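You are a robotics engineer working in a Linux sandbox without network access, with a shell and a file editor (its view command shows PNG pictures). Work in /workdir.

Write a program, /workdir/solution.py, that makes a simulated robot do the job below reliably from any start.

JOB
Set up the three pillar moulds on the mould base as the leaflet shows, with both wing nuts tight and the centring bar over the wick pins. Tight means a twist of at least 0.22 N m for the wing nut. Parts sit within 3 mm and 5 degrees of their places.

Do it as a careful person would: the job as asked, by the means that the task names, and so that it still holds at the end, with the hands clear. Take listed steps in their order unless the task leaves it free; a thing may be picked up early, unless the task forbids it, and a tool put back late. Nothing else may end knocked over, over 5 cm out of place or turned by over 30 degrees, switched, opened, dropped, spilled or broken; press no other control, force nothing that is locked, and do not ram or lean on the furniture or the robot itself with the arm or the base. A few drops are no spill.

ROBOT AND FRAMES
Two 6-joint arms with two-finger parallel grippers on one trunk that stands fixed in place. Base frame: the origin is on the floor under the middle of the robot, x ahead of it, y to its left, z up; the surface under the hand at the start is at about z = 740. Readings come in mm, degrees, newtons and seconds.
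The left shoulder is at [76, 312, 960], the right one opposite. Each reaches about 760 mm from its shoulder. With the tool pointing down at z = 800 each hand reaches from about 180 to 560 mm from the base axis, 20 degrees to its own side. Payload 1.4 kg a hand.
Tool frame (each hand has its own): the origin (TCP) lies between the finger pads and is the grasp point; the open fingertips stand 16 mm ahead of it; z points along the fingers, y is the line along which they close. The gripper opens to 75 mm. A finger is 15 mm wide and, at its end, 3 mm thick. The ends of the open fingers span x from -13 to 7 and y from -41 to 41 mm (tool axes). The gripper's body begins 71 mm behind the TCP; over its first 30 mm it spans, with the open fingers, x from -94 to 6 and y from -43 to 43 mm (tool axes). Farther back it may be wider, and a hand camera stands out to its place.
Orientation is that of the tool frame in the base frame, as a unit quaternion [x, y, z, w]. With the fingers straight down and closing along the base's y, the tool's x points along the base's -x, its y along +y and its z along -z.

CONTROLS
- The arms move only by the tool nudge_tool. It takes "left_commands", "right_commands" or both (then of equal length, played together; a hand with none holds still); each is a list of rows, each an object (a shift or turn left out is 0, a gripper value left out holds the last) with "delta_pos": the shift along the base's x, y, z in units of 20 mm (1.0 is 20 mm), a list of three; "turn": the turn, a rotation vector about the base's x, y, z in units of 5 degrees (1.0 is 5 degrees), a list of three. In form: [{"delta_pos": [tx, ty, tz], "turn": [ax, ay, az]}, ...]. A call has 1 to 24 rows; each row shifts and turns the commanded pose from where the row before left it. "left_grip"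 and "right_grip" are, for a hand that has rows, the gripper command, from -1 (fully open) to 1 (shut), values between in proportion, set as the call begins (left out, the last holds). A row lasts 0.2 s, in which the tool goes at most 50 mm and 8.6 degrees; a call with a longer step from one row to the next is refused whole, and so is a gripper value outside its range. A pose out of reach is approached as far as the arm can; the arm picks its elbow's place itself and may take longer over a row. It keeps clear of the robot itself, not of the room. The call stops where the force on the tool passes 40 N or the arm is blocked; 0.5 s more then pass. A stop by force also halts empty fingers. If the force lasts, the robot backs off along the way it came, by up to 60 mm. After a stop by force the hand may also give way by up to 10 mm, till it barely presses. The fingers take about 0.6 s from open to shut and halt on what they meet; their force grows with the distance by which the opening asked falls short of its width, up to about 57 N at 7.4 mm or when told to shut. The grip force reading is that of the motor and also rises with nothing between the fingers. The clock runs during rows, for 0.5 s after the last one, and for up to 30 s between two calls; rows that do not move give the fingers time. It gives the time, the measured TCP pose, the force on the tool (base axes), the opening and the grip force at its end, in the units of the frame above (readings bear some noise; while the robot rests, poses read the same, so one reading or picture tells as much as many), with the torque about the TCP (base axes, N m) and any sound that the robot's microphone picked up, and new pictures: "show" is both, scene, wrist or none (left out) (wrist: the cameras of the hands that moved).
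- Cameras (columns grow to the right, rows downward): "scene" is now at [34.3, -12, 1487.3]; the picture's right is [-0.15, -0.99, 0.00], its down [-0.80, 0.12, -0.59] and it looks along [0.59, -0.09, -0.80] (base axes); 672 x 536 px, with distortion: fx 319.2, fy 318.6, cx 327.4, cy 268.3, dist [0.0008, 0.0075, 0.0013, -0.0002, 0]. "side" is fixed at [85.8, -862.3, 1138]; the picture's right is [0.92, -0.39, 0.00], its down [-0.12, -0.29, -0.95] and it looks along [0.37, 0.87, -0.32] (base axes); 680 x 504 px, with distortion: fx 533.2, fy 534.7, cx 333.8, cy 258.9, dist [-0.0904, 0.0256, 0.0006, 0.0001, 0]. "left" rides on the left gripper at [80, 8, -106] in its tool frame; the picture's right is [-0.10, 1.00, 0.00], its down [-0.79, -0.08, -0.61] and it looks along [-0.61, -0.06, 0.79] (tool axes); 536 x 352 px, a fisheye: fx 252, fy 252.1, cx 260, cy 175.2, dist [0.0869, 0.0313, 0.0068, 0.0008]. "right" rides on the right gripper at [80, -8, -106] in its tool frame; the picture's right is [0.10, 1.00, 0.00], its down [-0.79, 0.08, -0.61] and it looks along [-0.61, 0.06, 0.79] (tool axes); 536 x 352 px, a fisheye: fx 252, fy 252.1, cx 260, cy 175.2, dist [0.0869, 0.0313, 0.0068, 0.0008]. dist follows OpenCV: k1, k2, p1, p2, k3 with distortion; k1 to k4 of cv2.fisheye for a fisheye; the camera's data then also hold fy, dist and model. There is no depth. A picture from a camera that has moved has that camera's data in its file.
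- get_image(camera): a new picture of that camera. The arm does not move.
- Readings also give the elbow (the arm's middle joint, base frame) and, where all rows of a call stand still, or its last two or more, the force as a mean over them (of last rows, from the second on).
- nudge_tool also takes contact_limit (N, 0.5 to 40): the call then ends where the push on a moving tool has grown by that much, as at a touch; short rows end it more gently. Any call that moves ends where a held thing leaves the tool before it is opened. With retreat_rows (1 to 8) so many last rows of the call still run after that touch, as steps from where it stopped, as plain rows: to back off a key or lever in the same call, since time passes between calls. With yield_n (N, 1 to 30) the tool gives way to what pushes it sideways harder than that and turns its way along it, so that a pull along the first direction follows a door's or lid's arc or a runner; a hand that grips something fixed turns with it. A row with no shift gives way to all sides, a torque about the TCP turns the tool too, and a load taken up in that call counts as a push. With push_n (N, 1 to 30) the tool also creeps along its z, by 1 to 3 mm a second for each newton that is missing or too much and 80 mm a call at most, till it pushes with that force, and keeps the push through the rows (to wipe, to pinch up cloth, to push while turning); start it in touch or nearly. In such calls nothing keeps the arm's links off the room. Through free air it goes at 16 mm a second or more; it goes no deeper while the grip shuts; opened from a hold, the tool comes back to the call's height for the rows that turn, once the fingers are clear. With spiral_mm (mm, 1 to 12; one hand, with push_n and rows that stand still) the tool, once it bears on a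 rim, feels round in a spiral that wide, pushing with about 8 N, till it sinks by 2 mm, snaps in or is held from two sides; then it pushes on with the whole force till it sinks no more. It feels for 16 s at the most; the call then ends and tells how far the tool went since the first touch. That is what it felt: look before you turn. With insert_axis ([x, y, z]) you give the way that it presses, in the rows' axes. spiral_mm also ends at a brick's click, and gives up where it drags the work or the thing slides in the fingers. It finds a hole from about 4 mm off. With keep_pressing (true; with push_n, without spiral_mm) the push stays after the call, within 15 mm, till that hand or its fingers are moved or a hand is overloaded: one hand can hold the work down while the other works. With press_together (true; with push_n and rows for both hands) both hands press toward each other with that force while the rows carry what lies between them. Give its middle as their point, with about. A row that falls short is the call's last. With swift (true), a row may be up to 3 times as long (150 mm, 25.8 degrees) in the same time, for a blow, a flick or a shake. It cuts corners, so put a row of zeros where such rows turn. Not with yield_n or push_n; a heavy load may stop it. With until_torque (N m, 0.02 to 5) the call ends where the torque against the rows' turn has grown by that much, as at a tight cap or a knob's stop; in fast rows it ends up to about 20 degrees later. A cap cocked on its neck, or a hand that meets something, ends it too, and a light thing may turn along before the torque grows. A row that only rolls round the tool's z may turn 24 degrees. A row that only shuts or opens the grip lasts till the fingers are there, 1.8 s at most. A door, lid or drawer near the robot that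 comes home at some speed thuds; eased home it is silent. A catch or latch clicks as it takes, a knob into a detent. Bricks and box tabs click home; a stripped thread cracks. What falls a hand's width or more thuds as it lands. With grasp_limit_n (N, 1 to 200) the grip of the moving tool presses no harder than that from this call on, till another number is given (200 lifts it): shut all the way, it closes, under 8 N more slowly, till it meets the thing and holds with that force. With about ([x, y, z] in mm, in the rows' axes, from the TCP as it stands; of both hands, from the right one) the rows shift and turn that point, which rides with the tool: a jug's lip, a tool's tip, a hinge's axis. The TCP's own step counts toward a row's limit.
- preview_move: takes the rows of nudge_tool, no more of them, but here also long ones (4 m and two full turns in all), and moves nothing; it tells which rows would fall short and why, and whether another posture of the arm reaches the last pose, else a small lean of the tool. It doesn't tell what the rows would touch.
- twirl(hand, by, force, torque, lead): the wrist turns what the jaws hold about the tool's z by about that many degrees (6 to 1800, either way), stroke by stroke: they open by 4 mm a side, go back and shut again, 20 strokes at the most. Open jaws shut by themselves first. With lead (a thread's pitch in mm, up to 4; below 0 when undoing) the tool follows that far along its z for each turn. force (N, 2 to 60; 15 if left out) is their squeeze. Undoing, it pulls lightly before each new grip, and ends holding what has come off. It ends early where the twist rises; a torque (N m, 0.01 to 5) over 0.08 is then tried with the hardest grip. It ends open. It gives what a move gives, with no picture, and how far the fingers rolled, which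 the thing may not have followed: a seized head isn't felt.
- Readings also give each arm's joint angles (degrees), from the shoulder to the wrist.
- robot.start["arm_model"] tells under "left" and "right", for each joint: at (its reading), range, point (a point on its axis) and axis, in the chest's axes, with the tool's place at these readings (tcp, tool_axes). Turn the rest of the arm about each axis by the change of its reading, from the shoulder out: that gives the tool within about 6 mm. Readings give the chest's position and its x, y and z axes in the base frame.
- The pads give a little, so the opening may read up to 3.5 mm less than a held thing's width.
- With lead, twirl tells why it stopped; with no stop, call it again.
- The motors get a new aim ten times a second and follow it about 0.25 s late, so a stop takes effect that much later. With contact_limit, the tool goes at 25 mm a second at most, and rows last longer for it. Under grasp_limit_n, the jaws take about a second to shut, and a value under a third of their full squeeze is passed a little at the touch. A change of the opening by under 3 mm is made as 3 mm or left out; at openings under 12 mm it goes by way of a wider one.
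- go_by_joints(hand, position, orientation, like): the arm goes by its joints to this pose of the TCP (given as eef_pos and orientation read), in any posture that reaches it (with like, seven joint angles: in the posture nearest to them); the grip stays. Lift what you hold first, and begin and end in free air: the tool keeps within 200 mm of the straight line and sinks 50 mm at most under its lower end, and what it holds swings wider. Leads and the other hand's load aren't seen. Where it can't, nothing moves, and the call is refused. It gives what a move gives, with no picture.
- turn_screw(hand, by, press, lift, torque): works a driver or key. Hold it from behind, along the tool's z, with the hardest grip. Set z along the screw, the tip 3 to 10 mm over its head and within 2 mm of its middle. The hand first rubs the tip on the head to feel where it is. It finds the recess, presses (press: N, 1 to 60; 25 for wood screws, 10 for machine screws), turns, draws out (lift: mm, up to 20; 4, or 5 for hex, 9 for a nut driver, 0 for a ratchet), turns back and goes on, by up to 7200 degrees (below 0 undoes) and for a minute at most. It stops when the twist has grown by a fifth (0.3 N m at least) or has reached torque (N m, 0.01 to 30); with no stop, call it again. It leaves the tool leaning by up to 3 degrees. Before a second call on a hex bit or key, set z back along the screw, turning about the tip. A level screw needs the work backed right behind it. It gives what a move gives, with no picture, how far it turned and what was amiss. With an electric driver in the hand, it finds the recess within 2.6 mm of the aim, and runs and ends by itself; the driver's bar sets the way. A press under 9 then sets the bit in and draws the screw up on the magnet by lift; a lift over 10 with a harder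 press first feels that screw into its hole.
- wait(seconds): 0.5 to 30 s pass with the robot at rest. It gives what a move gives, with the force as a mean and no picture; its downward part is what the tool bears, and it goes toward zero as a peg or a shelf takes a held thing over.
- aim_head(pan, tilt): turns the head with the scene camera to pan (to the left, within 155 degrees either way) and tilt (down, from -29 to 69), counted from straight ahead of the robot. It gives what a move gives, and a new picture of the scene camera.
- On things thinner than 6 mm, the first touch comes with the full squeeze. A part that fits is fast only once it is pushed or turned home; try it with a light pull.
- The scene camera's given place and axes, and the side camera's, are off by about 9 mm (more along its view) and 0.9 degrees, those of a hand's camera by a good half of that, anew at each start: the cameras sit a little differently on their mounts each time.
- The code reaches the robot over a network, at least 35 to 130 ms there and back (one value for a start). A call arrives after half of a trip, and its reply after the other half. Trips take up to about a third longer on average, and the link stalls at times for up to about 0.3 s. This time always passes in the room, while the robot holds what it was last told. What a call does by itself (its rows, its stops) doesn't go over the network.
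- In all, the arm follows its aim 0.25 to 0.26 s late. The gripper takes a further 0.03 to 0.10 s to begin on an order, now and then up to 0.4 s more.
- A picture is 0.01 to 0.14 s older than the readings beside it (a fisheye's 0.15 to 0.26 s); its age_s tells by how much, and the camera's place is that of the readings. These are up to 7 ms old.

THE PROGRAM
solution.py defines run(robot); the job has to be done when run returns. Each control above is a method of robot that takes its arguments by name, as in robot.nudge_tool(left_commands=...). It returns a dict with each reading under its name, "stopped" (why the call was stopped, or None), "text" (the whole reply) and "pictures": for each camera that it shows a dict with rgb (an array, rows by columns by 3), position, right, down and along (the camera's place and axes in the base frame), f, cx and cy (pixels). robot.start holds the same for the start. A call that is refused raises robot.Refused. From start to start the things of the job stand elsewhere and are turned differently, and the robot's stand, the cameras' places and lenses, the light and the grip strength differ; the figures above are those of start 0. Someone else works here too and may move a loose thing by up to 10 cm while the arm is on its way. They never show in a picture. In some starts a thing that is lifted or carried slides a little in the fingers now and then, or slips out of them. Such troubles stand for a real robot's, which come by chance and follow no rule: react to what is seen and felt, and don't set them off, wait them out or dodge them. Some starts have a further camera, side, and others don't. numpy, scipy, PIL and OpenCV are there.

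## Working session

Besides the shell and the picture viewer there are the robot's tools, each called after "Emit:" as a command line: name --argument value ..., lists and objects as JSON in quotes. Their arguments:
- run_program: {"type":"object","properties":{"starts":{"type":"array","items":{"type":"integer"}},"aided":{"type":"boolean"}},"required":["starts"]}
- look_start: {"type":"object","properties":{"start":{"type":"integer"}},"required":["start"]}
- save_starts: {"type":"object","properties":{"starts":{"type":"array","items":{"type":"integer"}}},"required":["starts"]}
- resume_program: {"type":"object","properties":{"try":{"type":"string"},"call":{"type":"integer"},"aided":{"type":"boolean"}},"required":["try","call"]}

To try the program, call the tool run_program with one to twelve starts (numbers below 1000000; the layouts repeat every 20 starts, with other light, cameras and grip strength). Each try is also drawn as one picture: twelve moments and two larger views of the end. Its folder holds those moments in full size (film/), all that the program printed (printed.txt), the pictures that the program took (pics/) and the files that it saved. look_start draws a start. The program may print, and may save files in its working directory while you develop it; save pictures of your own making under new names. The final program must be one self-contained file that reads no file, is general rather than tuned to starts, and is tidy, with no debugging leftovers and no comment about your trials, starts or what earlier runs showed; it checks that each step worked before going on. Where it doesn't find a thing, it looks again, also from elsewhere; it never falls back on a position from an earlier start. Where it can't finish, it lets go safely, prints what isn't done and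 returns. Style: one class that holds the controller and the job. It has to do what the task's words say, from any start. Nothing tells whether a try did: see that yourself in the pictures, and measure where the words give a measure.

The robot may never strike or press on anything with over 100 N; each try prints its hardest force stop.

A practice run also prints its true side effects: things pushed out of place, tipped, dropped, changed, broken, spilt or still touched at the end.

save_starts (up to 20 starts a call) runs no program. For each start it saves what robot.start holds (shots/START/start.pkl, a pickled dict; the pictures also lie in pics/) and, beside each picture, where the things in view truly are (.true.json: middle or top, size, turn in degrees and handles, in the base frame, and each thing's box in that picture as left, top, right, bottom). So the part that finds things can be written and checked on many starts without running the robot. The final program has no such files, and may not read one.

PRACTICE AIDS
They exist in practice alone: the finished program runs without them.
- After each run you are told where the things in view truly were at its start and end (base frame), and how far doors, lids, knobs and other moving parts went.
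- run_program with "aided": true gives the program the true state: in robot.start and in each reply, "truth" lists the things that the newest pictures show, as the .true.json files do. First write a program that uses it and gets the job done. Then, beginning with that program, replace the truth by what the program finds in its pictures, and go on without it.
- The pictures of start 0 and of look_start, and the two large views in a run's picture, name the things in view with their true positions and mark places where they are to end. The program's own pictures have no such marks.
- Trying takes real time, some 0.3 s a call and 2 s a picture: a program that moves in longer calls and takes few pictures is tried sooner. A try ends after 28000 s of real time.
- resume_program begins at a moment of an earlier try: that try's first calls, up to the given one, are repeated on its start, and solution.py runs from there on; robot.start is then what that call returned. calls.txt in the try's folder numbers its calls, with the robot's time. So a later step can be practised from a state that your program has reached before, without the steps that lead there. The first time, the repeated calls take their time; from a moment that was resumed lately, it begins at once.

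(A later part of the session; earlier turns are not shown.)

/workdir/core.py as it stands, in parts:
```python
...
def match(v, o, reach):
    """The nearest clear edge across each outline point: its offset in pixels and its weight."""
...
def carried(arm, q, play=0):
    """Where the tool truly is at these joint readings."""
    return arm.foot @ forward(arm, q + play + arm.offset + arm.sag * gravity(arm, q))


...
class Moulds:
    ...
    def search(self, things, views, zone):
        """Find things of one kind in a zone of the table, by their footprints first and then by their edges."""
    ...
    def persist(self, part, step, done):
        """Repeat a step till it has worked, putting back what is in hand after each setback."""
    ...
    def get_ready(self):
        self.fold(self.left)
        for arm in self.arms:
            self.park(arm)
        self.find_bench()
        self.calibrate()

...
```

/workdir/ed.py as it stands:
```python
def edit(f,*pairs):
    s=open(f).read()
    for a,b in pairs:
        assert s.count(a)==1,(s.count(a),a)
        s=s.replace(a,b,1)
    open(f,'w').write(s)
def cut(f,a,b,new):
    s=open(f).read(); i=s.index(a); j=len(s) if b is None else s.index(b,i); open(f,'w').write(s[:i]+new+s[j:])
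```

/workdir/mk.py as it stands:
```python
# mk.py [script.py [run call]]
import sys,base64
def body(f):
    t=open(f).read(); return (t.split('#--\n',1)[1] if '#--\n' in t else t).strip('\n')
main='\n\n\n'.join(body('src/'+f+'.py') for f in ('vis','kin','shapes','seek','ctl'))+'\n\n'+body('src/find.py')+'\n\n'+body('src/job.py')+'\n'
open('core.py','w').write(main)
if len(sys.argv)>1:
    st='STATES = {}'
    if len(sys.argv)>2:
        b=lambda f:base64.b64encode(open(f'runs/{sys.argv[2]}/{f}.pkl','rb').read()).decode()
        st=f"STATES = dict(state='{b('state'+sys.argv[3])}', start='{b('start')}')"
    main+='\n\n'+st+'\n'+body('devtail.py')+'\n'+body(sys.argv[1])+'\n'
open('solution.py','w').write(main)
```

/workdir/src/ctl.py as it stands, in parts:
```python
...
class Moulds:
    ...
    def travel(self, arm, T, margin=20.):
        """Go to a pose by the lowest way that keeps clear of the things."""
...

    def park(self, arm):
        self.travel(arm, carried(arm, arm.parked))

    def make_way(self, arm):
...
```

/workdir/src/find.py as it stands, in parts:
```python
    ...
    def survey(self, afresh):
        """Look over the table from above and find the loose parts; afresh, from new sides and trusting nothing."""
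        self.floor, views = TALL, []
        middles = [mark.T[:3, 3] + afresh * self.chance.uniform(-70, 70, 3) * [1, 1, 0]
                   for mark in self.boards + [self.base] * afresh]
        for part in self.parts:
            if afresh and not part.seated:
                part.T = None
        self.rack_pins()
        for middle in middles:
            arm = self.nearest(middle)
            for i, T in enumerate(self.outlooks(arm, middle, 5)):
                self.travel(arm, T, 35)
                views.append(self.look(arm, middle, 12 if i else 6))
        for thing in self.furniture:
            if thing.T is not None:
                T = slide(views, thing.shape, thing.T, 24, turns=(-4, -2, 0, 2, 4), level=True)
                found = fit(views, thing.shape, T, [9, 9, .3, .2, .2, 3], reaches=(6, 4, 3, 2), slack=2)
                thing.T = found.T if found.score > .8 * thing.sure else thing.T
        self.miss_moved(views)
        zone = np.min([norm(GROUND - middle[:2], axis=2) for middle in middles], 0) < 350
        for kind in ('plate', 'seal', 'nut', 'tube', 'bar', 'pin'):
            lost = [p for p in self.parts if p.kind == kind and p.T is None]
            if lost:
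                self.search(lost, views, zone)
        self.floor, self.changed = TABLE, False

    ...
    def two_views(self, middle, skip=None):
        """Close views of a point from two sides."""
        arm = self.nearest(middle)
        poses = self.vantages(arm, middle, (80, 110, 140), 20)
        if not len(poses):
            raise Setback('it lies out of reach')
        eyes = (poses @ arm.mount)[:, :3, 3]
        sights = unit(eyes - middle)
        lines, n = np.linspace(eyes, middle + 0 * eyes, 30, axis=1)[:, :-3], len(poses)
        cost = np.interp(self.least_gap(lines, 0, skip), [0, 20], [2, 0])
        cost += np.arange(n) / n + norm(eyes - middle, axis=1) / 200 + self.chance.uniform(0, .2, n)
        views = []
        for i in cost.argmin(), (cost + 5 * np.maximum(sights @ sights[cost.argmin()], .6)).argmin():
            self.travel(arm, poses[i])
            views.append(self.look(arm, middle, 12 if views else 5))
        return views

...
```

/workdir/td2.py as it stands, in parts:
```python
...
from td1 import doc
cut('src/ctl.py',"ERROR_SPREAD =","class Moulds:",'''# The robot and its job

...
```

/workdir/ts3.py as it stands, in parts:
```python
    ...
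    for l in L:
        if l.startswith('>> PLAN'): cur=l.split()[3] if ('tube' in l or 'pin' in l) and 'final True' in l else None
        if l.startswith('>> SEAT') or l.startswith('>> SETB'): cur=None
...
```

```bash
cd /workdir && cat devtail.py; cat tubes.py; grep -n "" runs/055_start412/printed.txt | grep -i -A22 "MARK.*pin" | cut -c1-200 | head -90
```

```text
import pickle, base64, time as _time, traceback
np.set_printoptions(precision=1, suppress=True, linewidth=200)
LOG, FITS, PICS, BEAR, CALLS, SNAPS = [], [], [], [], [], []
_fit = fit
def fit(views, shape, T, doubt, others=(), reaches=(5, 3, 2, 2), prior=None, **k):
    k['reaches'] = reaches
    if prior is not None: k['prior'] = prior
    f = _fit(views, shape, T, doubt, others, **k)
    m = Dev.me
    name = next((t.name for t in m.things if t.shape is shape), 'tip')
    FITS.append(dict(name=name, views=[(getattr(v,'n',-1), getattr(v,'side',''), v.T) for v in views], free=[np.packbits(v.free) for v in views] if len(views)<3 else None, T0=k.get('prior', T), T1=T, T=f.T, score=f.score, seen=f.seen, doubt=doubt, k=k,
                     others=[(next((t.name for t in m.things if t.shape is s), '?'), at) for s, at in others]))
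    if np.ravel(doubt)[0] != 20: LOG.append(f"   fit#{len(FITS)-1} {name} pic{[getattr(v,'n',-1) for v in views]} score {f.score:.2f} seen {f.seen:.0f} d {gap(f.T, k.get('prior', T))}")
    return f
class Spy:
    def __init__(s, robot): s.r, s.start, s.Refused, s.n, s.last = robot, robot.start, robot.Refused, 0, None
    def __getattr__(s, name):
        def f(**k):
            r = getattr(s.r, name)(**k); s.n += 1; s.last = r
            if name != 'get_image': CALLS.append((s.n, name, k, {a: b for a, b in r.items() if a not in ('pictures', 'truth')}))
            side = k.get('hand') or k.get('camera') or ('left' if 'left_commands' in k else 'right')
            if name != 'get_image' and side in ('left', 'right'):
                LOG.append(f"{s.n} {r['time']} {name[:5]} {side[0]} n{len(k.get(side+'_commands',[]))} { {a:b for a,b in k.items() if 'commands' not in a} or ''} {np.array(r[side+'_eef_pos'])} F{np.array(r[side+'_force'])} o{r[side+'_opening']} {r['stopped'] or ''}"
                           + ''.join(' | ' + l for l in r['text'].split('\n') if not l.startswith(('time','left_','right_','chest','head pan','left joints','right joints'))))
            return r
        return f
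def truth_pose(t, h):
    R = turn(Z * t['yaw'])
    if t['tilt'] > 45 and 'tube' in t['name']: R = R @ turn((X if t['tilt'] > 80 else -Y) * t['tilt'])
    return frame(t['centre'], R) @ frame(-Z * h / 2)
def tilt_of(T): return int(np.degrees(np.arccos(np.clip(T[2, 2], -1, 1))).round())
class Dev(Moulds):
    def __init__(self, robot):
        Dev.me = self; self.truth = []; super().__init__(Spy(robot))
    def note(self, *a): LOG.append('>> ' + ' '.join(str(x) for x in a))
    def tr(self, p, L=None):
        c = middle_of(p, p.T) if p.T is not None else np.zeros(3); L = [t for t in L or self.truth or [] if t['name'].replace('mould ', '') in p.name]
        return L and (lambda t: (t['centre'], t['yaw'], t['tilt']))(min(L, key=lambda t: np.linalg.norm(t['centre'] - c)))
    def est(self, p): return None if p.T is None else (middle_of(p, p.T).round().tolist(), int(angle(Z, X, p.T[:3, 0])), tilt_of(p.T))
    def snap(self, arm):
        v = super().snap(arm); v.n, v.side = self.robot.n, arm.side; PICS.append(v.n); SNAPS.append(dict(n=v.n, side=arm.side, T=v.T, q=arm.q, play=arm.play, read=reading(self.now, arm.side), opening=self.now[arm.side + '_opening'], truth=self.robot.last.get('truth')))
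        self.truth = self.robot.last.get('truth'); return v
    def look(self, arm, at, *a):
        was = [t.T for t in self.landmarks]; v = super().look(arm, at, *a)
        for t, T in zip(self.landmarks, was):
            if t.T is not T: self.note('MOVED', t.name, gap(t.T, T), [(x['centre'], x['yaw']) for x in self.truth or [] if x['name'].endswith(t.name)])
        return v
    def survey(self, afresh):
        n = len(SNAPS); self.note('SURVEY', afresh, [p.name for p in self.parts if p.T is None]); super().survey(afresh)
        L = [t for s in SNAPS[n:] for t in s['truth'] or []]
        for p in self.parts:
            if not p.seated: self.note('  found', p.name, self.est(p), self.tr(p, L))
    def inspect(self, p):
        try: super().inspect(p)
        finally: self.note('INSPECT', p.name, self.est(p), self.tr(p))
    def check_hold(self, arm, v):
        super().check_hold(arm, v); self.note('HOLD', gap(arm.held.T, arm.held.first), self.est(arm.held.part), self.tr(arm.held.part))
    def plan(self, part):
        m = super().plan(part); self.note('PLAN', part.name, m.arm.side, 'cost %.1f' % m.cost, 'final', m.final, 'grasp', next((i for i, g in enumerate(part.grasps) if g is m.grasp), f'rough{m.grasp.width}/{m.grasp.pad[2]:.0f}'), m.start[:3, 3], m.end[:3, 3], 'tilts', 180 - tilt_of(m.start @ m.grasp.T), 180 - tilt_of(m.end @ m.grasp.T), tilt_of(m.end)); return m
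    def miss(self, label, arm, T): self.note(label, gap(self.pose(arm) @ arm.held.T, T), self.now[arm.side + '_force'])
    def hover(self, arm, T, h): super().hover(arm, T, h); self.miss('hover', arm, T)
    def lower(self, arm, T, *a): super().lower(arm, T, *a); self.miss('lower', arm, T)
    def press(self, arm, T, *a): super().press(arm, T, *a); self.miss('press', arm, T)
    def push_home(self, arm, T):
        r = super().push_home(arm, T); self.miss(f'PUSH {r}', arm, T); self.note('  is', self.tr(arm.held.part)); return r
    def thread(self, arm, T):
        r = super().thread(arm, T); self.miss(f'THREAD {r}', arm, T); return r
    def seat(self, arm, T):
        p = arm.held.part
        try: super().seat(arm, T)
        finally: self.note('SEAT', p.name, p.seated, self.est(p), self.tr(p))
    def stroke(self, nut):
        r = super().stroke(nut); self.note('STROKE', r, self.est(nut), self.tr(nut)); return r
    def tips(self, views):
        r = super().tips(views); b = next((t for t in self.truth or [] if t['name'] == 'mould base'), None); L = [t for t in self.truth or [] if t['name'] == 'wick pin']
        true = b and sorted((put(inv(frame(b['centre'], turn(Z * b['yaw']))), t['centre'])[:2].round(1).tolist(), t['tilt']) for t in L)[::-1]
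        self.note('TIPS', *put(inv(self.base.T), r) - [[x, 0, 131] for x in (60, 0, -60)], 'true mid', true); return r
    def line(self, arm, T, step=8., **k):
        r = super().line(arm, T, step, **k)
        if arm.held and arm.held.part is self.bar and step == 3: self.note('  bar', gap(self.pose(arm) @ arm.held.T, T @ arm.held.T), self.now[arm.side + '_force'], self.rel(self.bar))
        return r
    def slip_on(self, arm, T):
        r = super().slip_on(arm, T); self.miss(f'SLIP {r}', arm, T); self.note('  is', self.rel(self.bar)); return r
    def rel(self, p):
        b = next((t for t in self.robot.last.get('truth') or self.truth or [] if t['name'] == 'mould base'), None); t = self.tr(p, self.robot.last.get('truth'))
        return b and t and (put(inv(frame([*b['centre'][:2], 740], turn(Z * b['yaw']))), t[0]), t[1] - b['yaw'], t[2])
    def seat_bar(self, arm, T):
        try: super().seat_bar(arm, T)
        finally: self.note('SEAT bar', self.bar.seated, self.bar.T is not None and gap(inv(self.base.T) @ self.bar.T, self.bar.home), self.rel(self.bar))
    def persist(self, part, step, done):
        if done(): return
        def wrapped(p):
            try: step(p)
            except Setback as e: self.note('SETBACK', p.name, e, 'call', self.robot.n); raise
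        super().persist(part, wrapped, done); self.mark(part.name)
    def state(self):
        return pickle.dumps(dict(n=self.robot.n, errors=self.errors, changed=self.changed, slots=self.slots, things=[{k: v for k, v in vars(t).items() if k in ('T', 'seated', 'tight')} for t in self.things],
                                 arms=[{k: v for k, v in vars(a).items() if k not in ('marks', 'sights', 'held', 'view')} for a in self.arms]))
    def restore(self, s):
        self.robot.n, self.errors, self.changed = s['n'], s['errors'], s['changed']
        self.slots = s.get('slots', self.slots)
        for t, d in zip(self.things, s['things']): vars(t).update(d)
        for a, d in zip(self.arms, s['arms']): vars(a).update(d)
    def mark(self, label):
        self.call('wait', seconds=.5); LOG.append(f'== MARK {label} call {self.robot.n} t {self.now["time"]}'); open(f'state{self.robot.n}.pkl', 'wb').write(self.state()); open('log.txt', 'w').write('\n'.join(LOG) + '\n')
    def get_ready(self):
        if not STATES: super().get_ready(); self.mark('calibrated')
def run(robot):
    t0 = _time.time()
    if STATES:
        robot.start = {**pickle.loads(base64.b64decode(STATES['start'])), **{k: v for k, v in robot.start.items() if k != 'pictures'}}
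        for p in robot.start['pictures'].values(): p['rgb'] = np.full((352, 536, 3), 100, np.uint8)
    open('start.pkl', 'wb').write(pickle.dumps({**robot.start, 'truth': None, 'pictures': {c: {k: v for k, v in p.items() if k != 'rgb'} for c, p in robot.start['pictures'].items()}}))
    m = Dev(robot)
    if STATES: m.restore(pickle.loads(base64.b64decode(STATES['state'])))
    try:
        script(m)
    except Exception:
        print(traceback.format_exc()[-500:])
    open('log.txt', 'w').write('\n'.join(LOG) + '\n'); pickle.dump(FITS, open('fits.pkl', 'wb')); pickle.dump(CALLS, open('calls.pkl', 'wb')); pickle.dump(SNAPS, open('snaps.pkl', 'wb')); pickle.dump(PICS, open('picnums.pkl', 'wb'))
    print('calls', m.robot.n, 'real', round(_time.time() - t0), 'cpu', round(_time.process_time()))
def script(m):
    m.get_ready()
    for part in m.parts[:9]:
        m.persist(part, m.install, lambda: part.seated)
    m.withdraw()
```

```bash
cd /workdir && cat > pl.py <<'E'
import glob,re,sys
for f in sorted(glob.glob('runs/0[45]*/log.txt')):
    L=open(f).read().split('\n'); on=False; out=[]
    for l in L:
        if l.startswith('>> PLAN'):
            on='wick pin' in l
            if on: out=[f.split('/')[1]+' '+re.sub(r'\[.*\]','',l[8:])]
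        elif on and l.startswith('>> HOLD'): out.append('H'+re.search(r'\[.*?\]',l).group().replace('  ',' '))
        elif on and re.match('>> (lower|press)',l):
            v=re.search(r'\[(.*?)\]',l).group(1).split(); out.append(l[3]+'(%s %s %s)'%tuple(v[:3]))
        elif on and l.startswith('>> SEAT'):
            print(' '.join(out), l.split('pin')[1][:6], re.findall(r'\(.*?\)',l)[-1:]); on=False
E
python pl.py | sed 's/ wick pin//; s/cost //; s/final True //; s/  */ /g' | cut -c1-330 | tail -75
```

```text
045_start17 large left 7.9 grasp 6 tilts 26 26 0 H[-0.4 -0.2 0.2 0.1 -0.2 -0. ] l(1.1 -2.1 8.5) p(-1. -3.2 -1.6) True ['([538.0, -16.0, 808.0], -112.0, 1)']
045_start17 medium left 7.8 grasp 6 tilts 25 26 0 H[ 0.1 -0.2 0. 0.1 0. -0. ] l(2.2 -1.7 13.1) p(-1. -2.1 -2.1) True ['([482.0, -36.0, 808.0], -112.0, 1)']
045_start17 small left 6.7 grasp 3 tilts 17 16 0 H[-1. 0.1 0.2 0. -0.5 -0. ] l(-0.9 -0.1 1.3) p(-2.2 -0.4 2.1) True ['([424.0, -56.0, 808.0], -109.0, 1)']
045_start18 large left 6.3 grasp 0 tilts 6 6 0 H[-2. 0.1 -0. 0. -1. 0. ] l(-0.1 0.3 13.5) p(-1.4 -1.7 14.8) l(0.2 -0. 14.2) p(-0.3 -0.3 15.) l(0.4 -0.6 13.5) p(-2.1 0.1 13.6) l(-0.1 0.7 12.2) p(-1.4 0.5 0.8) True ['([355.0, -45.0, 808.0], -100.0, 1)']
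045_start18 medium left 7.1 grasp 3 tilts 15 16 0 H[-2.2 -0.3 0.2 0.2 -1.2 -0.1] l(1. -0. -2.3) p(0.6 -1. -1.7) True ['([412.0, -57.0, 808.0], -112.0, 0)']
045_start18 small left 8.5 grasp 6 tilts 28 26 0 H[-2.4 -0.2 0.5 0.1 -1.3 -0.1] l(1.2 -1.4 -2.1) p(1.5 -1.4 -2.1) True ['([473.0, -71.0, 808.0], -112.0, 3)']
045_start2 large left 7.6 grasp 3 tilts 16 16 0 H[-1.2 -0.3 0.2 0.2 -0.6 -0.1] l(1.8 -1.2 11.6) p(1.3 0.3 -1.7) True ['([345.0, -58.0, 808.0], -124.0, 1)']
045_start2 medium left 10.8 grasp 8 tilts 27 26 0 H[-3.5 0.2 1.4 -0.1 -1.7 0. ] l(1.9 -0.5 13.) p(2.5 -0.1 -0.7) True ['([405.0, -64.0, 808.0], -155.0, 1)']
045_start2 small left 8.4 grasp 6 tilts 26 26 0 H[-1.5 -0. 0.3 -0. -0.9 -0. ] l(1.8 -1.6 11.6) p(1.3 -0.7 -2.) True ['([464.0, -67.0, 808.0], -101.0, 1)']
045_start4 large left 8.3 grasp 6 tilts 25 26 0 H[ 1.1 0.1 -0. -0.1 0.6 0. ] l(3.7 -2.7 10.7) p(-0.4 -1.4 -0.3) True ['([482.0, -73.0, 808.0], -127.0, 1)']
045_start4 medium left 8.0 grasp 6 tilts 25 26 0 H[-0.5 0.3 0.3 -0.1 -0.3 0.1] l(-0.8 -0.1 0.3) p(-0.7 -0.2 1.2) True ['([434.0, -110.0, 808.0], -112.0, 1)']
045_start4 small left 8.2 grasp 6 tilts 26 26 0 H[-1.9 0.4 0.5 -0.2 -1. 0.1] l(0.3 -1.7 13.4) p(0.3 -1.6 -0.) True ['([389.0, -149.0, 808.0], -148.0, 1)']
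045_start6 large left 8.2 grasp 6 tilts 25 26 0 H[-3. 0.1 0.5 -0.1 -1.6 0. ] l(0.9 -0.6 -2.6) p(0.4 -1.7 -1.7) True ['([506.0, -26.0, 808.0], -152.0, 1)']
045_start6 medium left 12.1 grasp 11 tilts 34 36 0 H[-1.9 -0.1 1.2 0. -1. -0. ] l(6.4 -7. 15.3) p(-0.3 1.3 15.7) l(4. -2.8 11.8) p(-7.4 6.6 3.9) True ['([510.0, -78.0, 815.0], -88.0, 10)']
045_start6 small left 12.4 grasp 12 tilts 47 46 0 H[-0.8 0.1 0.8 -0. -0.5 0. ] l(2.1 -2.3 -1.3) p(1.7 -3.3 -1.2) True ['([526.0, -142.0, 808.0], -86.0, 2)']
045_start8 large left 8.7 grasp 6 tilts 25 26 0 H[-1. 0.1 0.2 -0.1 -0.6 0. ] l(-0. -1.7 10.9) p(-0.8 -0.9 -0.9) True ['([292.0, -204.0, 808.0], -148.0, 1)']
045_start8 medium left 9.8 grasp 9 tilts 35 36 0 H[-1.2 -0. 0.4 0. -0.7 -0. ] l(0.5 -1.7 -1.7) p(-0.2 -2.1 -2.1) True ['([351.0, -206.0, 808.0], -131.0, 2)']
045_start8 small right 8.1 grasp 3 tilts 17 16 0 H[-2. -0.2 0.4 0.1 -1.1 0. ] l(0.4 0. 0.2) p(0.3 0.5 0.8) True ['([415.0, -207.0, 808.0], -82.0, 3)']
046_start103 large left 11.3 grasp 10 tilts 37 36 0 H[-2. -0.1 1. 0.1 -1.1 -0.1] l(1.4 -1.7 9.9) p(0.8 -2.5 -2.7) True ['([434.0, -146.0, 808.0], -115.0, 1)']
046_start103 medium left 14.6 grasp 14 tilts 45 46 0 H[ 0.2 -0.9 -0.1 0.3 0.1 -0.3] l(1.3 -3.6 6.9) p(-0.7 -3.1 -4.2) True ['([482.0, -176.0, 808.0], -81.0, 3)']
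046_start103 small right 13.0 grasp 15 tilts 57 56 0 H[-1.5 0. 1.5 0. -1. 0. ] l(1.3 0.1 -1.6) p(0.9 2.5 -1.8) True ['([538.0, -207.0, 808.0], -66.0, 3)']
046_start105 large left 6.8 grasp 1 tilts 6 6 0 H[-2.1 -0.1 0. 0.1 -1. -0. ] l(1.8 -3. 12.7) p(1.9 -3. 14.3) l(1.3 -1.9 13.4) p(1.4 -0.9 14.4) l(-0.1 -0.8 13.3) p(-0.2 -1.6 14.6) l(1.2 -0.7 -0.6) p(1.9 -0.7 0.7) True ['([337.0, -24.0, 808.0], -109.0, 1)']
046_start105 medium left 5.8 grasp 0 tilts 6 6 0 H[-0.8 -0.1 -0. 0.1 -0.4 -0. ] l(0.3 -0.4 11.5) p(0.2 -1.4 12.6) l(1.9 -3.4 11.7) p(-0. -0.9 -1.5) True ['([396.0, -34.0, 808.0], -131.0, 0)']
046_start105 small left 7.7 grasp 3 tilts 16 16 0 H[-1.6 0.1 0.2 -0.1 -0.9 -0. ] l(0.2 -0.5 0.3) p(0.6 -0.2 1.6) True ['([455.0, -44.0, 808.0], -122.0, 0)']
046_start107 large left 7.3 grasp 3 tilts 16 16 0 H[-1. 0.1 0.1 -0.1 -0.6 0. ] l(-0.4 0. -0.9) p(0.6 0.1 0.3) True ['([323.0, -146.0, 808.0], -106.0, 3)']
046_start107 medium left 8.1 grasp 6 tilts 24 26 0 H[-1.3 -0.2 0.4 0.1 -0.8 -0.1] l(0.5 -0.6 0.9) p(0.4 -0.9 0.8) True ['([374.0, -112.0, 808.0], -104.0, 3)']
046_start107 small left 8.1 grasp 6 tilts 25 26 0 H[-1.1 -0.2 0.3 0.1 -0.7 -0.1] l(0.8 -1.2 2.2) p(0.3 -1.7 2.8) True ['([426.0, -82.0, 808.0], -94.0, 2)']
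046_start110 large right 11.5 grasp 12 tilts 47 46 0 H[-1.9 -0.3 1.1 0.1 -1.1 -0.1] l(2.6 0.3 9.2) p(3.1 -1.3 12.1) l(1. -1.5 9.2) p(0.5 0.2 -1.3) True ['([499.0, -215.0, 808.0], -168.0, 1)']
046_start110 medium left 9.7 grasp 9 tilts 35 36 0 H[-1.8 0.1 0.9 -0.1 -1.1 0. ] l(0.3 -0.4 -2.5) p(0. -1.6 -0.2) True ['([480.0, -158.0, 808.0], -117.0, 2)']
046_start110 small left 8.4 grasp 6 tilts 24 26 0 H[-0.8 0. 0.1 -0. -0.4 0. ] l(0. -0.8 13.4) p(-1.6 1.3 -1.8) True ['([458.0, -101.0, 808.0], -148.0, 1)']
046_start111 large left 7.1 grasp 3 tilts 16 16 0 H[-2.8 -0.2 0.2 0.1 -1.6 -0. ] l(0.1 -0.7 -1.6) p(-0.8 -1.3 -1.9) True ['([374.0, -91.0, 808.0], -118.0, 3)']
046_start111 medium left 8.0 grasp 6 tilts 25 26 0 H[-1. -0.2 0.4 0.1 -0.5 -0.1] l(0.9 -1.5 8.4) p(0.6 -0.5 -2.2) True ['([427.0, -110.0, 808.0], -108.0, 0)']
046_start111 small left 11.1 grasp 9 tilts 37 36 0 H[-1.5 -0.1 0.7 0. -0.9 -0.1] l(1.6 -2.3 13.8) p(0.4 -0.5 -0.9) True ['([484.0, -132.0, 808.0], -87.0, 1)']
046_start112 large left 11.4 grasp 12 tilts 46 46 0 H[-1.2 -0.2 0.7 0. -0.8 -0.1] l(2.5 -3.3 12.) p(0.2 -3.5 -2.4) True ['([539.0, -156.0, 808.0], -138.0, 1)']
046_start112 medium left 11.3 grasp 12 tilts 45 46 0 H[-0.4 -0.3 0.3 0.1 -0.3 -0.1] l(1. -2.2 -1.3) p(-0.1 -4. 0.1) True ['([481.0, -172.0, 808.0], -87.0, 2)']
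046_start112 small left 9.7 grasp 9 tilts 37 36 0 H[-1.1 -0. 0.4 0. -0.6 -0. ] l(0.5 -2.3 11.9) p(-2.1 -2.4 -0.5) True ['([424.0, -189.0, 808.0], -166.0, 0)']
046_start13 large left 6.2 grasp 0 tilts 6 6 0 H[-2.4 -0.2 -0.1 0.2 -1.3 -0. ] l(-0.4 -0.2 13.2) p(1.3 -0.5 0.5) True ['([357.0, -25.0, 808.0], -151.0, 1)']
046_start13 medium left 6.1 grasp 0 tilts 6 6 0 H[-2.1 -0.3 -0.1 0.2 -1.2 -0. ] l(-0.4 -0.9 -2.7) p(0.8 -0.6 -1.9) True ['([327.0, -77.0, 808.0], -153.0, 2)']
046_start13 small left 7.5 grasp 3 tilts 17 16 0 H[-1.5 0.3 0.3 -0.2 -0.8 0. ] l(0.6 -1.7 15.5) p(0. -0.4 0.5) True ['([297.0, -128.0, 808.0], -100.0, 3)']
046_start16 large left 5.5 grasp 0 tilts 7 6 0 H[-2.2 -0.1 -0.1 0.1 -1.2 -0. ] l(-0.6 -0.4 -0.8) p(-0.6 -0.5 0.6) True ['([339.0, 25.0, 808.0], -174.0, 1)']
046_start16 medium left 5.6 grasp 0 tilts 6 6 0 H[-2.2 -0.1 -0.1 0.1 -1.2 -0. ] l(0.4 -0.9 -2.3) p(0.3 -1.5 -1.7) True ['([353.0, -33.0, 808.0], -118.0, 2)']
046_start16 small left 7.0 grasp 3 tilts 16 16 0 H[-1.2 -0.2 0.2 0.1 -0.6 -0. ] l(0.5 -1. -1.7) p(-0.5 -1.9 -1.6) True ['([362.0, -91.0, 808.0], -89.0, 3)']
046_start17 large left 8.0 grasp 6 tilts 26 26 0 H[-3. -0.1 0.7 0. -1.7 -0. ] l(0.3 -1.5 9.5) p(-1.4 -3.3 10.9) l(1.5 -0.6 8.7) p(0.3 -0.8 -2.7) True ['([539.0, -16.0, 808.0], -113.0, 2)']
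046_start17 medium left 7.6 grasp 3 tilts 15 16 0 H[-0.7 -0.2 0.1 0.1 -0.5 -0. ] l(0. -0.4 11.8) p(-1.6 -1.9 -1.5) True ['([481.0, -35.0, 808.0], -114.0, 1)']
046_start17 small left 6.8 grasp 3 tilts 17 16 0 H[-1.9 0. 0.2 0. -1. -0. ] l(2.4 -2.9 16.6) p(0.1 -1.9 19.8) l(0.7 -0.3 -1.) p(-0.2 -2.1 2.4) True ['([425.0, -59.0, 808.0], -105.0, 2)']
046_start2 large left 8.5 grasp 6 tilts 25 26 0 H[-1.4 -0.1 0.2 0. -0.8 -0. ] l(0.5 -3.1 12.) p(-0.2 -1.5 14.9) l(0.9 -2.2 10.7) p(0.7 -1.4 -3.3) True ['([344.0, -58.0, 808.0], -146.0, 0)']
046_start2 medium left 10.8 grasp 8 tilts 25 26 0 H[-4.3 0.1 1.5 -0.1 -2.1 -0. ] l(1.6 -1.1 8.3) p(1.5 -0.1 -2.1) True ['([406.0, -64.0, 808.0], -158.0, 2)']
046_start2 small left 8.5 grasp 6 tilts 27 26 0 H[-0.9 -0.1 0.4 0. -0.5 -0. ] l(0.7 -0.6 -2.3) p(1.3 -0.8 -1.3) True ['([465.0, -68.0, 808.0], -107.0, 0)']
046_start6 large left 8.3 grasp 6 tilts 25 26 0 H[-0.9 0.2 0.3 -0.1 -0.5 0.1] l(0.8 -1.1 -2.) p(0.1 -2.5 -2.2) True ['([505.0, -25.0, 808.0], -150.0, 2)']
046_start6 medium left 12.3 grasp 11 tilts 35 36 0 H[-1.8 0.1 1.2 -0. -1. -0. ] l(1.2 -2.1 11.) p(2.5 -3. -2.7) True ['([518.0, -85.0, 808.0], -84.0, 1)']
046_start6 small left 12.3 grasp 12 tilts 47 46 0 H[-2.6 0.1 1.5 -0.1 -1.5 0. ] l(1.1 -1. -1.) p(0.6 -3.2 2.2) True ['([530.0, -144.0, 808.0], -128.0, 2)']
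048_start214 large left 12.2 grasp 10 tilts 36 36 0 H[-1.4 -0.1 0.8 0. -0.8 -0. ] l(2.3 -1.9 14.8) p(0.5 -0.4 -1.2) True ['([448.0, -145.0, 808.0], -75.0, 3)']
048_start214 medium left 8.0 grasp 6 tilts 26 26 0 H[-0.3 -0.2 0.1 0.1 -0.2 -0. ] l(0.5 -1.8 -2.1) p(0.7 -1.7 -1.8) True ['([396.0, -112.0, 808.0], -165.0, 2)']
048_start214 small left 6.6 grasp 0 tilts 6 6 0 H[-2.3 -0. -0.1 0. -1.3 -0. ] l(-0.5 0.2 11.3) p(-1.2 0.7 1.3) True ['([343.0, -86.0, 808.0], -177.0, 3)']
048_start218 large left 6.4 grasp 0 tilts 5 6 0 H[-2. -0.2 -0.1 0.1 -1.2 -0. ] l(-0.6 -0.6 -0.9) p(-1.4 -0.6 0.2) True ['([354.0, -45.0, 808.0], -102.0, 1)']
048_start218 medium left 7.1 grasp 3 tilts 16 16 0 H[-2. -0.2 0.2 0.1 -1.1 -0. ] l(0.3 -0.8 -2.) p(0.2 -0.9 -1.5) True ['([413.0, -57.0, 808.0], -103.0, 1)']
048_start218 small left 8.4 grasp 6 tilts 27 26 0 H[-1.7 -0.2 0.5 0.1 -0.9 -0.1] l(0.7 0.4 -1.1) p(0.2 -0. -1.1) True ['([470.0, -69.0, 808.0], -110.0, 1)']
051_start306 large left 8.7 grasp 6 tilts 25 26 0 H[-0.9 0. 0.2 -0. -0.5 0. ] l(0.3 -1.1 -1.7) p(0.1 -1.7 -2.3) True ['([507.0, -26.0, 808.0], -142.0, 1)']
051_start306 medium left 12.3 grasp 11 tilts 34 36 0 H[-1. 0.1 0.8 -0.1 -0.5 0. ] l(0.6 -2.6 9.1) p(0.2 -1.8 0.1) True ['([517.0, -84.0, 808.0], -92.0, 0)']
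051_start306 small left 12.3 grasp 12 tilts 47 46 0 H[-2.4 0.3 1.1 -0.2 -1.5 0.2] l(1.6 -2.3 -2.3) p(2.2 -1.3 -2.) True ['([528.0, -143.0, 808.0], -125.0, 1)']
051_start307 large left 7.9 grasp 3 tilts 17 16 0 H[-1. -0.1 0.2 0.1 -0.5 -0. ] l(1.3 -3. 15.2) p(1.7 -1.9 15.5) l(0.4 0.3 10.8) p(-0. 1.1 -3.8) True ['([325.0, -145.0, 808.0], -90.0, 0)']
051_start307 medium left 8.3 grasp 6 tilts 26 26 0 H[-2.5 0.1 0.6 -0.1 -1.3 0. ] l(-0.2 0.1 -0.8) p(0.3 0.5 -0.4) True ['([377.0, -116.0, 808.0], -177.0, 2)']
051_start307 small left 8.4 grasp 6 tilts 27 26 0 H[-1.7 0.1 0.5 -0.1 -0.9 0. ] l(0.3 -1.6 13.7) p(0.4 -0.4 -0.2) True ['([428.0, -84.0, 808.0], -139.0, 1)']
051_start313 large left 5.7 grasp 0 tilts 6 6 0 H[-2.1 -0.3 -0.1 0.2 -1.2 -0. ] l(-0.1 -0.3 -0.7) p(0.2 -0.2 0.3) True ['([358.0, -25.0, 808.0], -152.0, 1)']
051_start313 medium left 5.6 grasp 0 tilts 5 6 0 H[-2. -0.4 -0.1 0.3 -1.1 -0. ] l(-0.1 -1.3 11.4) p(-0.3 -0.7 12.7) l(0.9 -1.4 10.5) p(0.3 -0.7 -0.9) True ['([326.0, -76.0, 808.0], -153.0, 1)']
051_start313 small left 7.1 grasp 3 tilts 17 16 0 H[-2.2 0. 0.3 -0. -1.2 -0. ] l(-0.1 -0.7 14.) p(-0.8 -0.1 0.5) True ['([296.0, -126.0, 808.0], -95.0, 1)']
051_start317 large left 8.3 grasp 6 tilts 25 26 0 H[-0.9 -0.1 0.4 0. -0.5 -0. ] l(2. -2. 10.2) p(0.7 -3.7 -2.5) True ['([537.0, -14.0, 808.0], -108.0, 1)']
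051_start317 medium left 8.1 grasp 6 tilts 25 26 0 H[-1.9 -0.2 0.6 0.1 -1. -0.1] l(2.1 -1.8 7.3) p(1.1 -3. -2.7) True ['([481.0, -35.0, 808.0], -112.0, 1)']
051_start317 small left 7.5 grasp 3 tilts 17 16 0 H[ 0.6 -0.1 0.1 0.1 0.4 -0. ] l(-0.2 -0.3 -0.1) p(-2.5 -1.6 1.2) True ['([424.0, -56.0, 808.0], -106.0, 1)']
055_start403 large left 9.4 grasp 20 tilts 30 31 0 H[-1.4 -0.4 0.6 0.2 -0.8 -0.1] l(2.2 -2.2 5.7) p(2.4 -1.9 -4.8) p(1.2 -2. -5.2) True ['([432.0, -145.0, 810.0], -98.0, 1)']
055_start403 medium left 23.4 grasp 29 tilts 41 41 0 H[-1.9 -0.1 1.2 0.1 -1.1 -0.1] l(0.9 -0.1 8.8) p(0.5 -0.3 -2.1) True ['([486.0, -177.0, 808.0], -116.0, 2)']
055_start403 small right 13.4 grasp 36 tilts 52 51 0 H[-2.6 -0.3 1.7 0.1 -1.5 -0.1] l(-0.8 1.5 10.5) p(-1. 0.4 -1.2) True ['([538.0, -208.0, 808.0], -61.0, 3)']
055_start412 large left 11.5 grasp 32 tilts 45 46 0 H[-1.4 0. 0.8 0. -0.9 -0. ] l(2.1 -3. 10.9) p(0.7 -3.9 -2.8) True ['([540.0, -157.0, 808.0], -102.0, 1)']
055_start412 medium left 10.3 grasp 28 tilts 40 41 0 H[-0.3 -0. 0.4 -0. -0.2 -0. ] l(1. -0.3 -0.1) p(-0.8 -1.4 0.) True ['([481.0, -171.0, 808.0], -89.0, 2)']
055_start412 small left 9.9 grasp 24 tilts 37 36 0 H[-2.6 0.1 0.9 -0. -1.4 0. ] l(0.7 -2.1 -1.9) p(-0.8 -3.7 -1.3) True ['([423.0, -190.0, 808.0], -168.0, 1)']
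```

```bash
cd /workdir && cp -r src src_old15 && cat > pins.py <<'E'
def script(m):
    m.get_ready()
    for part in m.parts[:6]:
        m.persist(part, m.install, lambda: part.seated)
E
python - <<'E'
from ed import edit
edit('src/ctl.py',
('''    def park(self, arm):
        self.travel(arm, carried(arm, arm.parked))
''','''    def visit(self, arm, T, margin=20.):
        """Go to a pose with an empty hand, or as near to it as the arm gets in two goes."""
        for _ in range(2):
            try:
                return self.travel(arm, T, margin)
            except Setback as trouble:
                if 'reach' not in str(trouble):
                    raise

    def park(self, arm):
        self.visit(arm, carried(arm, arm.parked))
'''),
('''                    self.travel(arm, T, 35)
                    shots''','''                    self.visit(arm, T, 35)
                    shots'''))
edit('src/find.py',
('''                self.travel(arm, T, 35)
''','''                self.visit(arm, T, 35)
'''),
('''            self.travel(arm, poses[i])
''','''            self.visit(arm, poses[i])
'''))
E
python mk.py pins.py
```

```text
(no output)
```

Emit:
run_program --starts '[512,514]' --aided true

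```text
start 512: the program ran to its end; ended at 2219 s after 1177 calls; force stops 0; side effects: none; picture: runs/058_start512/film.png
truly, at the start (base frame, mm): mould base middle [482.0, -173.0, 798.0], turned 16.0 degrees; small seal middle [448.0, 230.0, 752.0], turned 133.0 degrees; wick pin middle [557.0, 168.0, 814.0], turned -93.0 degrees; small mould tube middle [414.0, 108.0, 789.0], turned 170.0 degrees; medium seal middle [331.0, 67.0, 755.0], turned 146.0 degrees; wick pin middle [553.0, 99.0, 814.0], turned -93.0 degrees; medium mould tube middle [665.0, 138.0, 761.0], turned 103.0 degrees; large seal middle [364.0, 193.0, 755.0], turned 38.0 degrees; wick pin middle [548.0, 30.0, 814.0], turned -93.0 degrees; large mould tube middle [474.0, 103.0, 789.0], turned -93.0 degrees; clamp plate middle [460.0, -471.0, 761.0], turned 0.0 degrees; centring bar middle [420.0, -614.0, 746.0], turned -161.0 degrees; wing nut middle [372.0, -347.0, 755.0], turned -79.0 degrees; wing nut middle [604.0, -366.0, 746.0], turned -78.0 degrees; black bag middle [190.0, 715.0, 949.0], its own corners [[58.0, 520.0, 948.0], [322.0, 520.0, 951.0], [322.0, 920.0, 948.0], [58.0, 920.0, 948.0]], 100% lying open; clamp board middle [460.0, -445.0, 749.0], turned -90.0 degrees
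truly, at the end (base frame, mm): mould base middle [482.0, -173.0, 798.0], turned 16.0 degrees; small seal middle [424.0, -189.0, 766.0], turned 17.0 degrees; wick pin middle [540.0, -157.0, 808.0], turned -131.0 degrees; small mould tube middle [414.0, 108.0, 789.0], turned 170.0 degrees; medium seal middle [543.0, 108.0, 780.0], turned 125.0 degrees; wick pin middle [561.0, 96.0, 830.0], turned -111.0 degrees; medium mould tube middle [665.0, 138.0, 761.0], turned 103.0 degrees; large seal middle [539.0, -157.0, 765.0], turned 84.0 degrees; wick pin middle [548.0, 30.0, 814.0], turned -93.0 degrees; large mould tube middle [474.0, 103.0, 789.0], turned -93.0 degrees; clamp plate middle [460.0, -471.0, 761.0], turned 0.0 degrees; centring bar middle [420.0, -614.0, 746.0], turned -161.0 degrees; wing nut middle [372.0, -347.0, 755.0], turned -79.0 degrees; wing nut middle [604.0, -366.0, 746.0], turned -78.0 degrees; seal board middle [462.0, 105.0, 755.0], turned -93.0 degrees; mould leaflet middle [771.0, -238.0, 873.0], turned -101.0 degrees
medium seal: the fingers did not close on it
medium wick pin: it does not go into its place
medium wick pin: it is not where it was
medium wick pin: things are not where they were
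medium wick pin: things are not where they were
medium wick pin: it is not where it was
medium wick pin: it is not where it was
medium wick pin: things are not where they were
medium wick pin: things are not where they were
medium wick pin: things are not where they were
medium wick pin: things are not where they were
medium wick pin: it is not where it was
medium wick pin: it is not where it was
medium wick pin: things are not where they were
medium wick pin: it is not where it was
medium wick pin: it is not where it was
medium wick pin: it is not where it was
line 2148, in run
    script(m)
    ~~~~~~^^^
  File "solution.py", line 2156, in script
    m.persist(part, m.install, lambda: part.seated)
    ~~~~~~~~~^^^^^^^^^^^^^^^^^^^^^^^^^^^^^^^^^^^^^^
  File "solution.py", line 2126, in persist
    super().persist(part, wrapped, done); self.mark(part.name)
    ~~~~~~~~~~~~~~~^^^^^^^^^^^^^^^^^^^^^
  File "solution.py", line 1993, in persist
    raise LookupError(f'the {part.name} could not be set up')
LookupError: the medium wick pin could not be set up

calls 1177 real 2961 cpu 375

start 514: the program ran to its end; ended at 715 s after 431 calls; force stops 0; side effects: none; picture: runs/058_start514/film.png
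truly, at the start (base frame, mm): mould base middle [395.0, -113.0, 798.0], turned -30.0 degrees; small seal middle [289.0, 155.0, 755.0], turned 45.0 degrees; wick pin middle [502.0, 224.0, 814.0], turned -90.0 degrees; small mould tube middle [464.0, 62.0, 789.0], turned -163.0 degrees; medium seal middle [276.0, 79.0, 754.0], turned -66.0 degrees; wick pin middle [501.0, 154.0, 814.0], turned -90.0 degrees; medium mould tube middle [601.0, 176.0, 761.0], turned 93.0 degrees; large seal middle [334.0, 258.0, 755.0], turned 98.0 degrees; wick pin middle [501.0, 85.0, 814.0], turned -90.0 degrees; large mould tube middle [408.0, 157.0, 789.0], turned 44.0 degrees; clamp plate middle [410.0, -421.0, 761.0], turned 0.0 degrees; centring bar middle [364.0, -527.0, 752.0], turned -143.0 degrees; wing nut middle [492.0, -313.0, 755.0], turned -87.0 degrees; wing nut middle [355.0, -306.0, 755.0], turned -152.0 degrees; seal board middle [410.0, 155.0, 755.0], turned -90.0 degrees; clamp board middle [410.0, -395.0, 749.0], turned -90.0 degrees
truly, at the end (base frame, mm): mould base middle [395.0, -113.0, 798.0], turned -30.0 degrees; small seal middle [343.0, -83.0, 766.0], turned 49.0 degrees; wick pin middle [342.0, -85.0, 808.0], turned -176.0 degrees; small mould tube middle [464.0, 62.0, 789.0], turned -163.0 degrees; medium seal middle [395.0, -114.0, 766.0], turned 30.0 degrees; wick pin middle [395.0, -114.0, 808.0], turned -70.0 degrees; medium mould tube middle [601.0, 176.0, 761.0], turned 93.0 degrees; large seal middle [447.0, -144.0, 766.0], turned -24.0 degrees; wick pin middle [447.0, -144.0, 808.0], turned -96.0 degrees; large mould tube middle [408.0, 157.0, 789.0], turned 44.0 degrees; clamp plate middle [410.0, -421.0, 761.0], turned 0.0 degrees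; centring bar middle [364.0, -527.0, 752.0], turned -143.0 degrees; wing nut middle [492.0, -313.0, 755.0], turned -87.0 degrees; wing nut middle [355.0, -306.0, 755.0], turned -152.0 degrees; seal board middle [410.0, 155.0, 755.0], turned -90.0 degrees; clamp board middle [410.0, -395.0, 749.0], turned -90.0 degrees
calls 431 real 965 cpu 78
```

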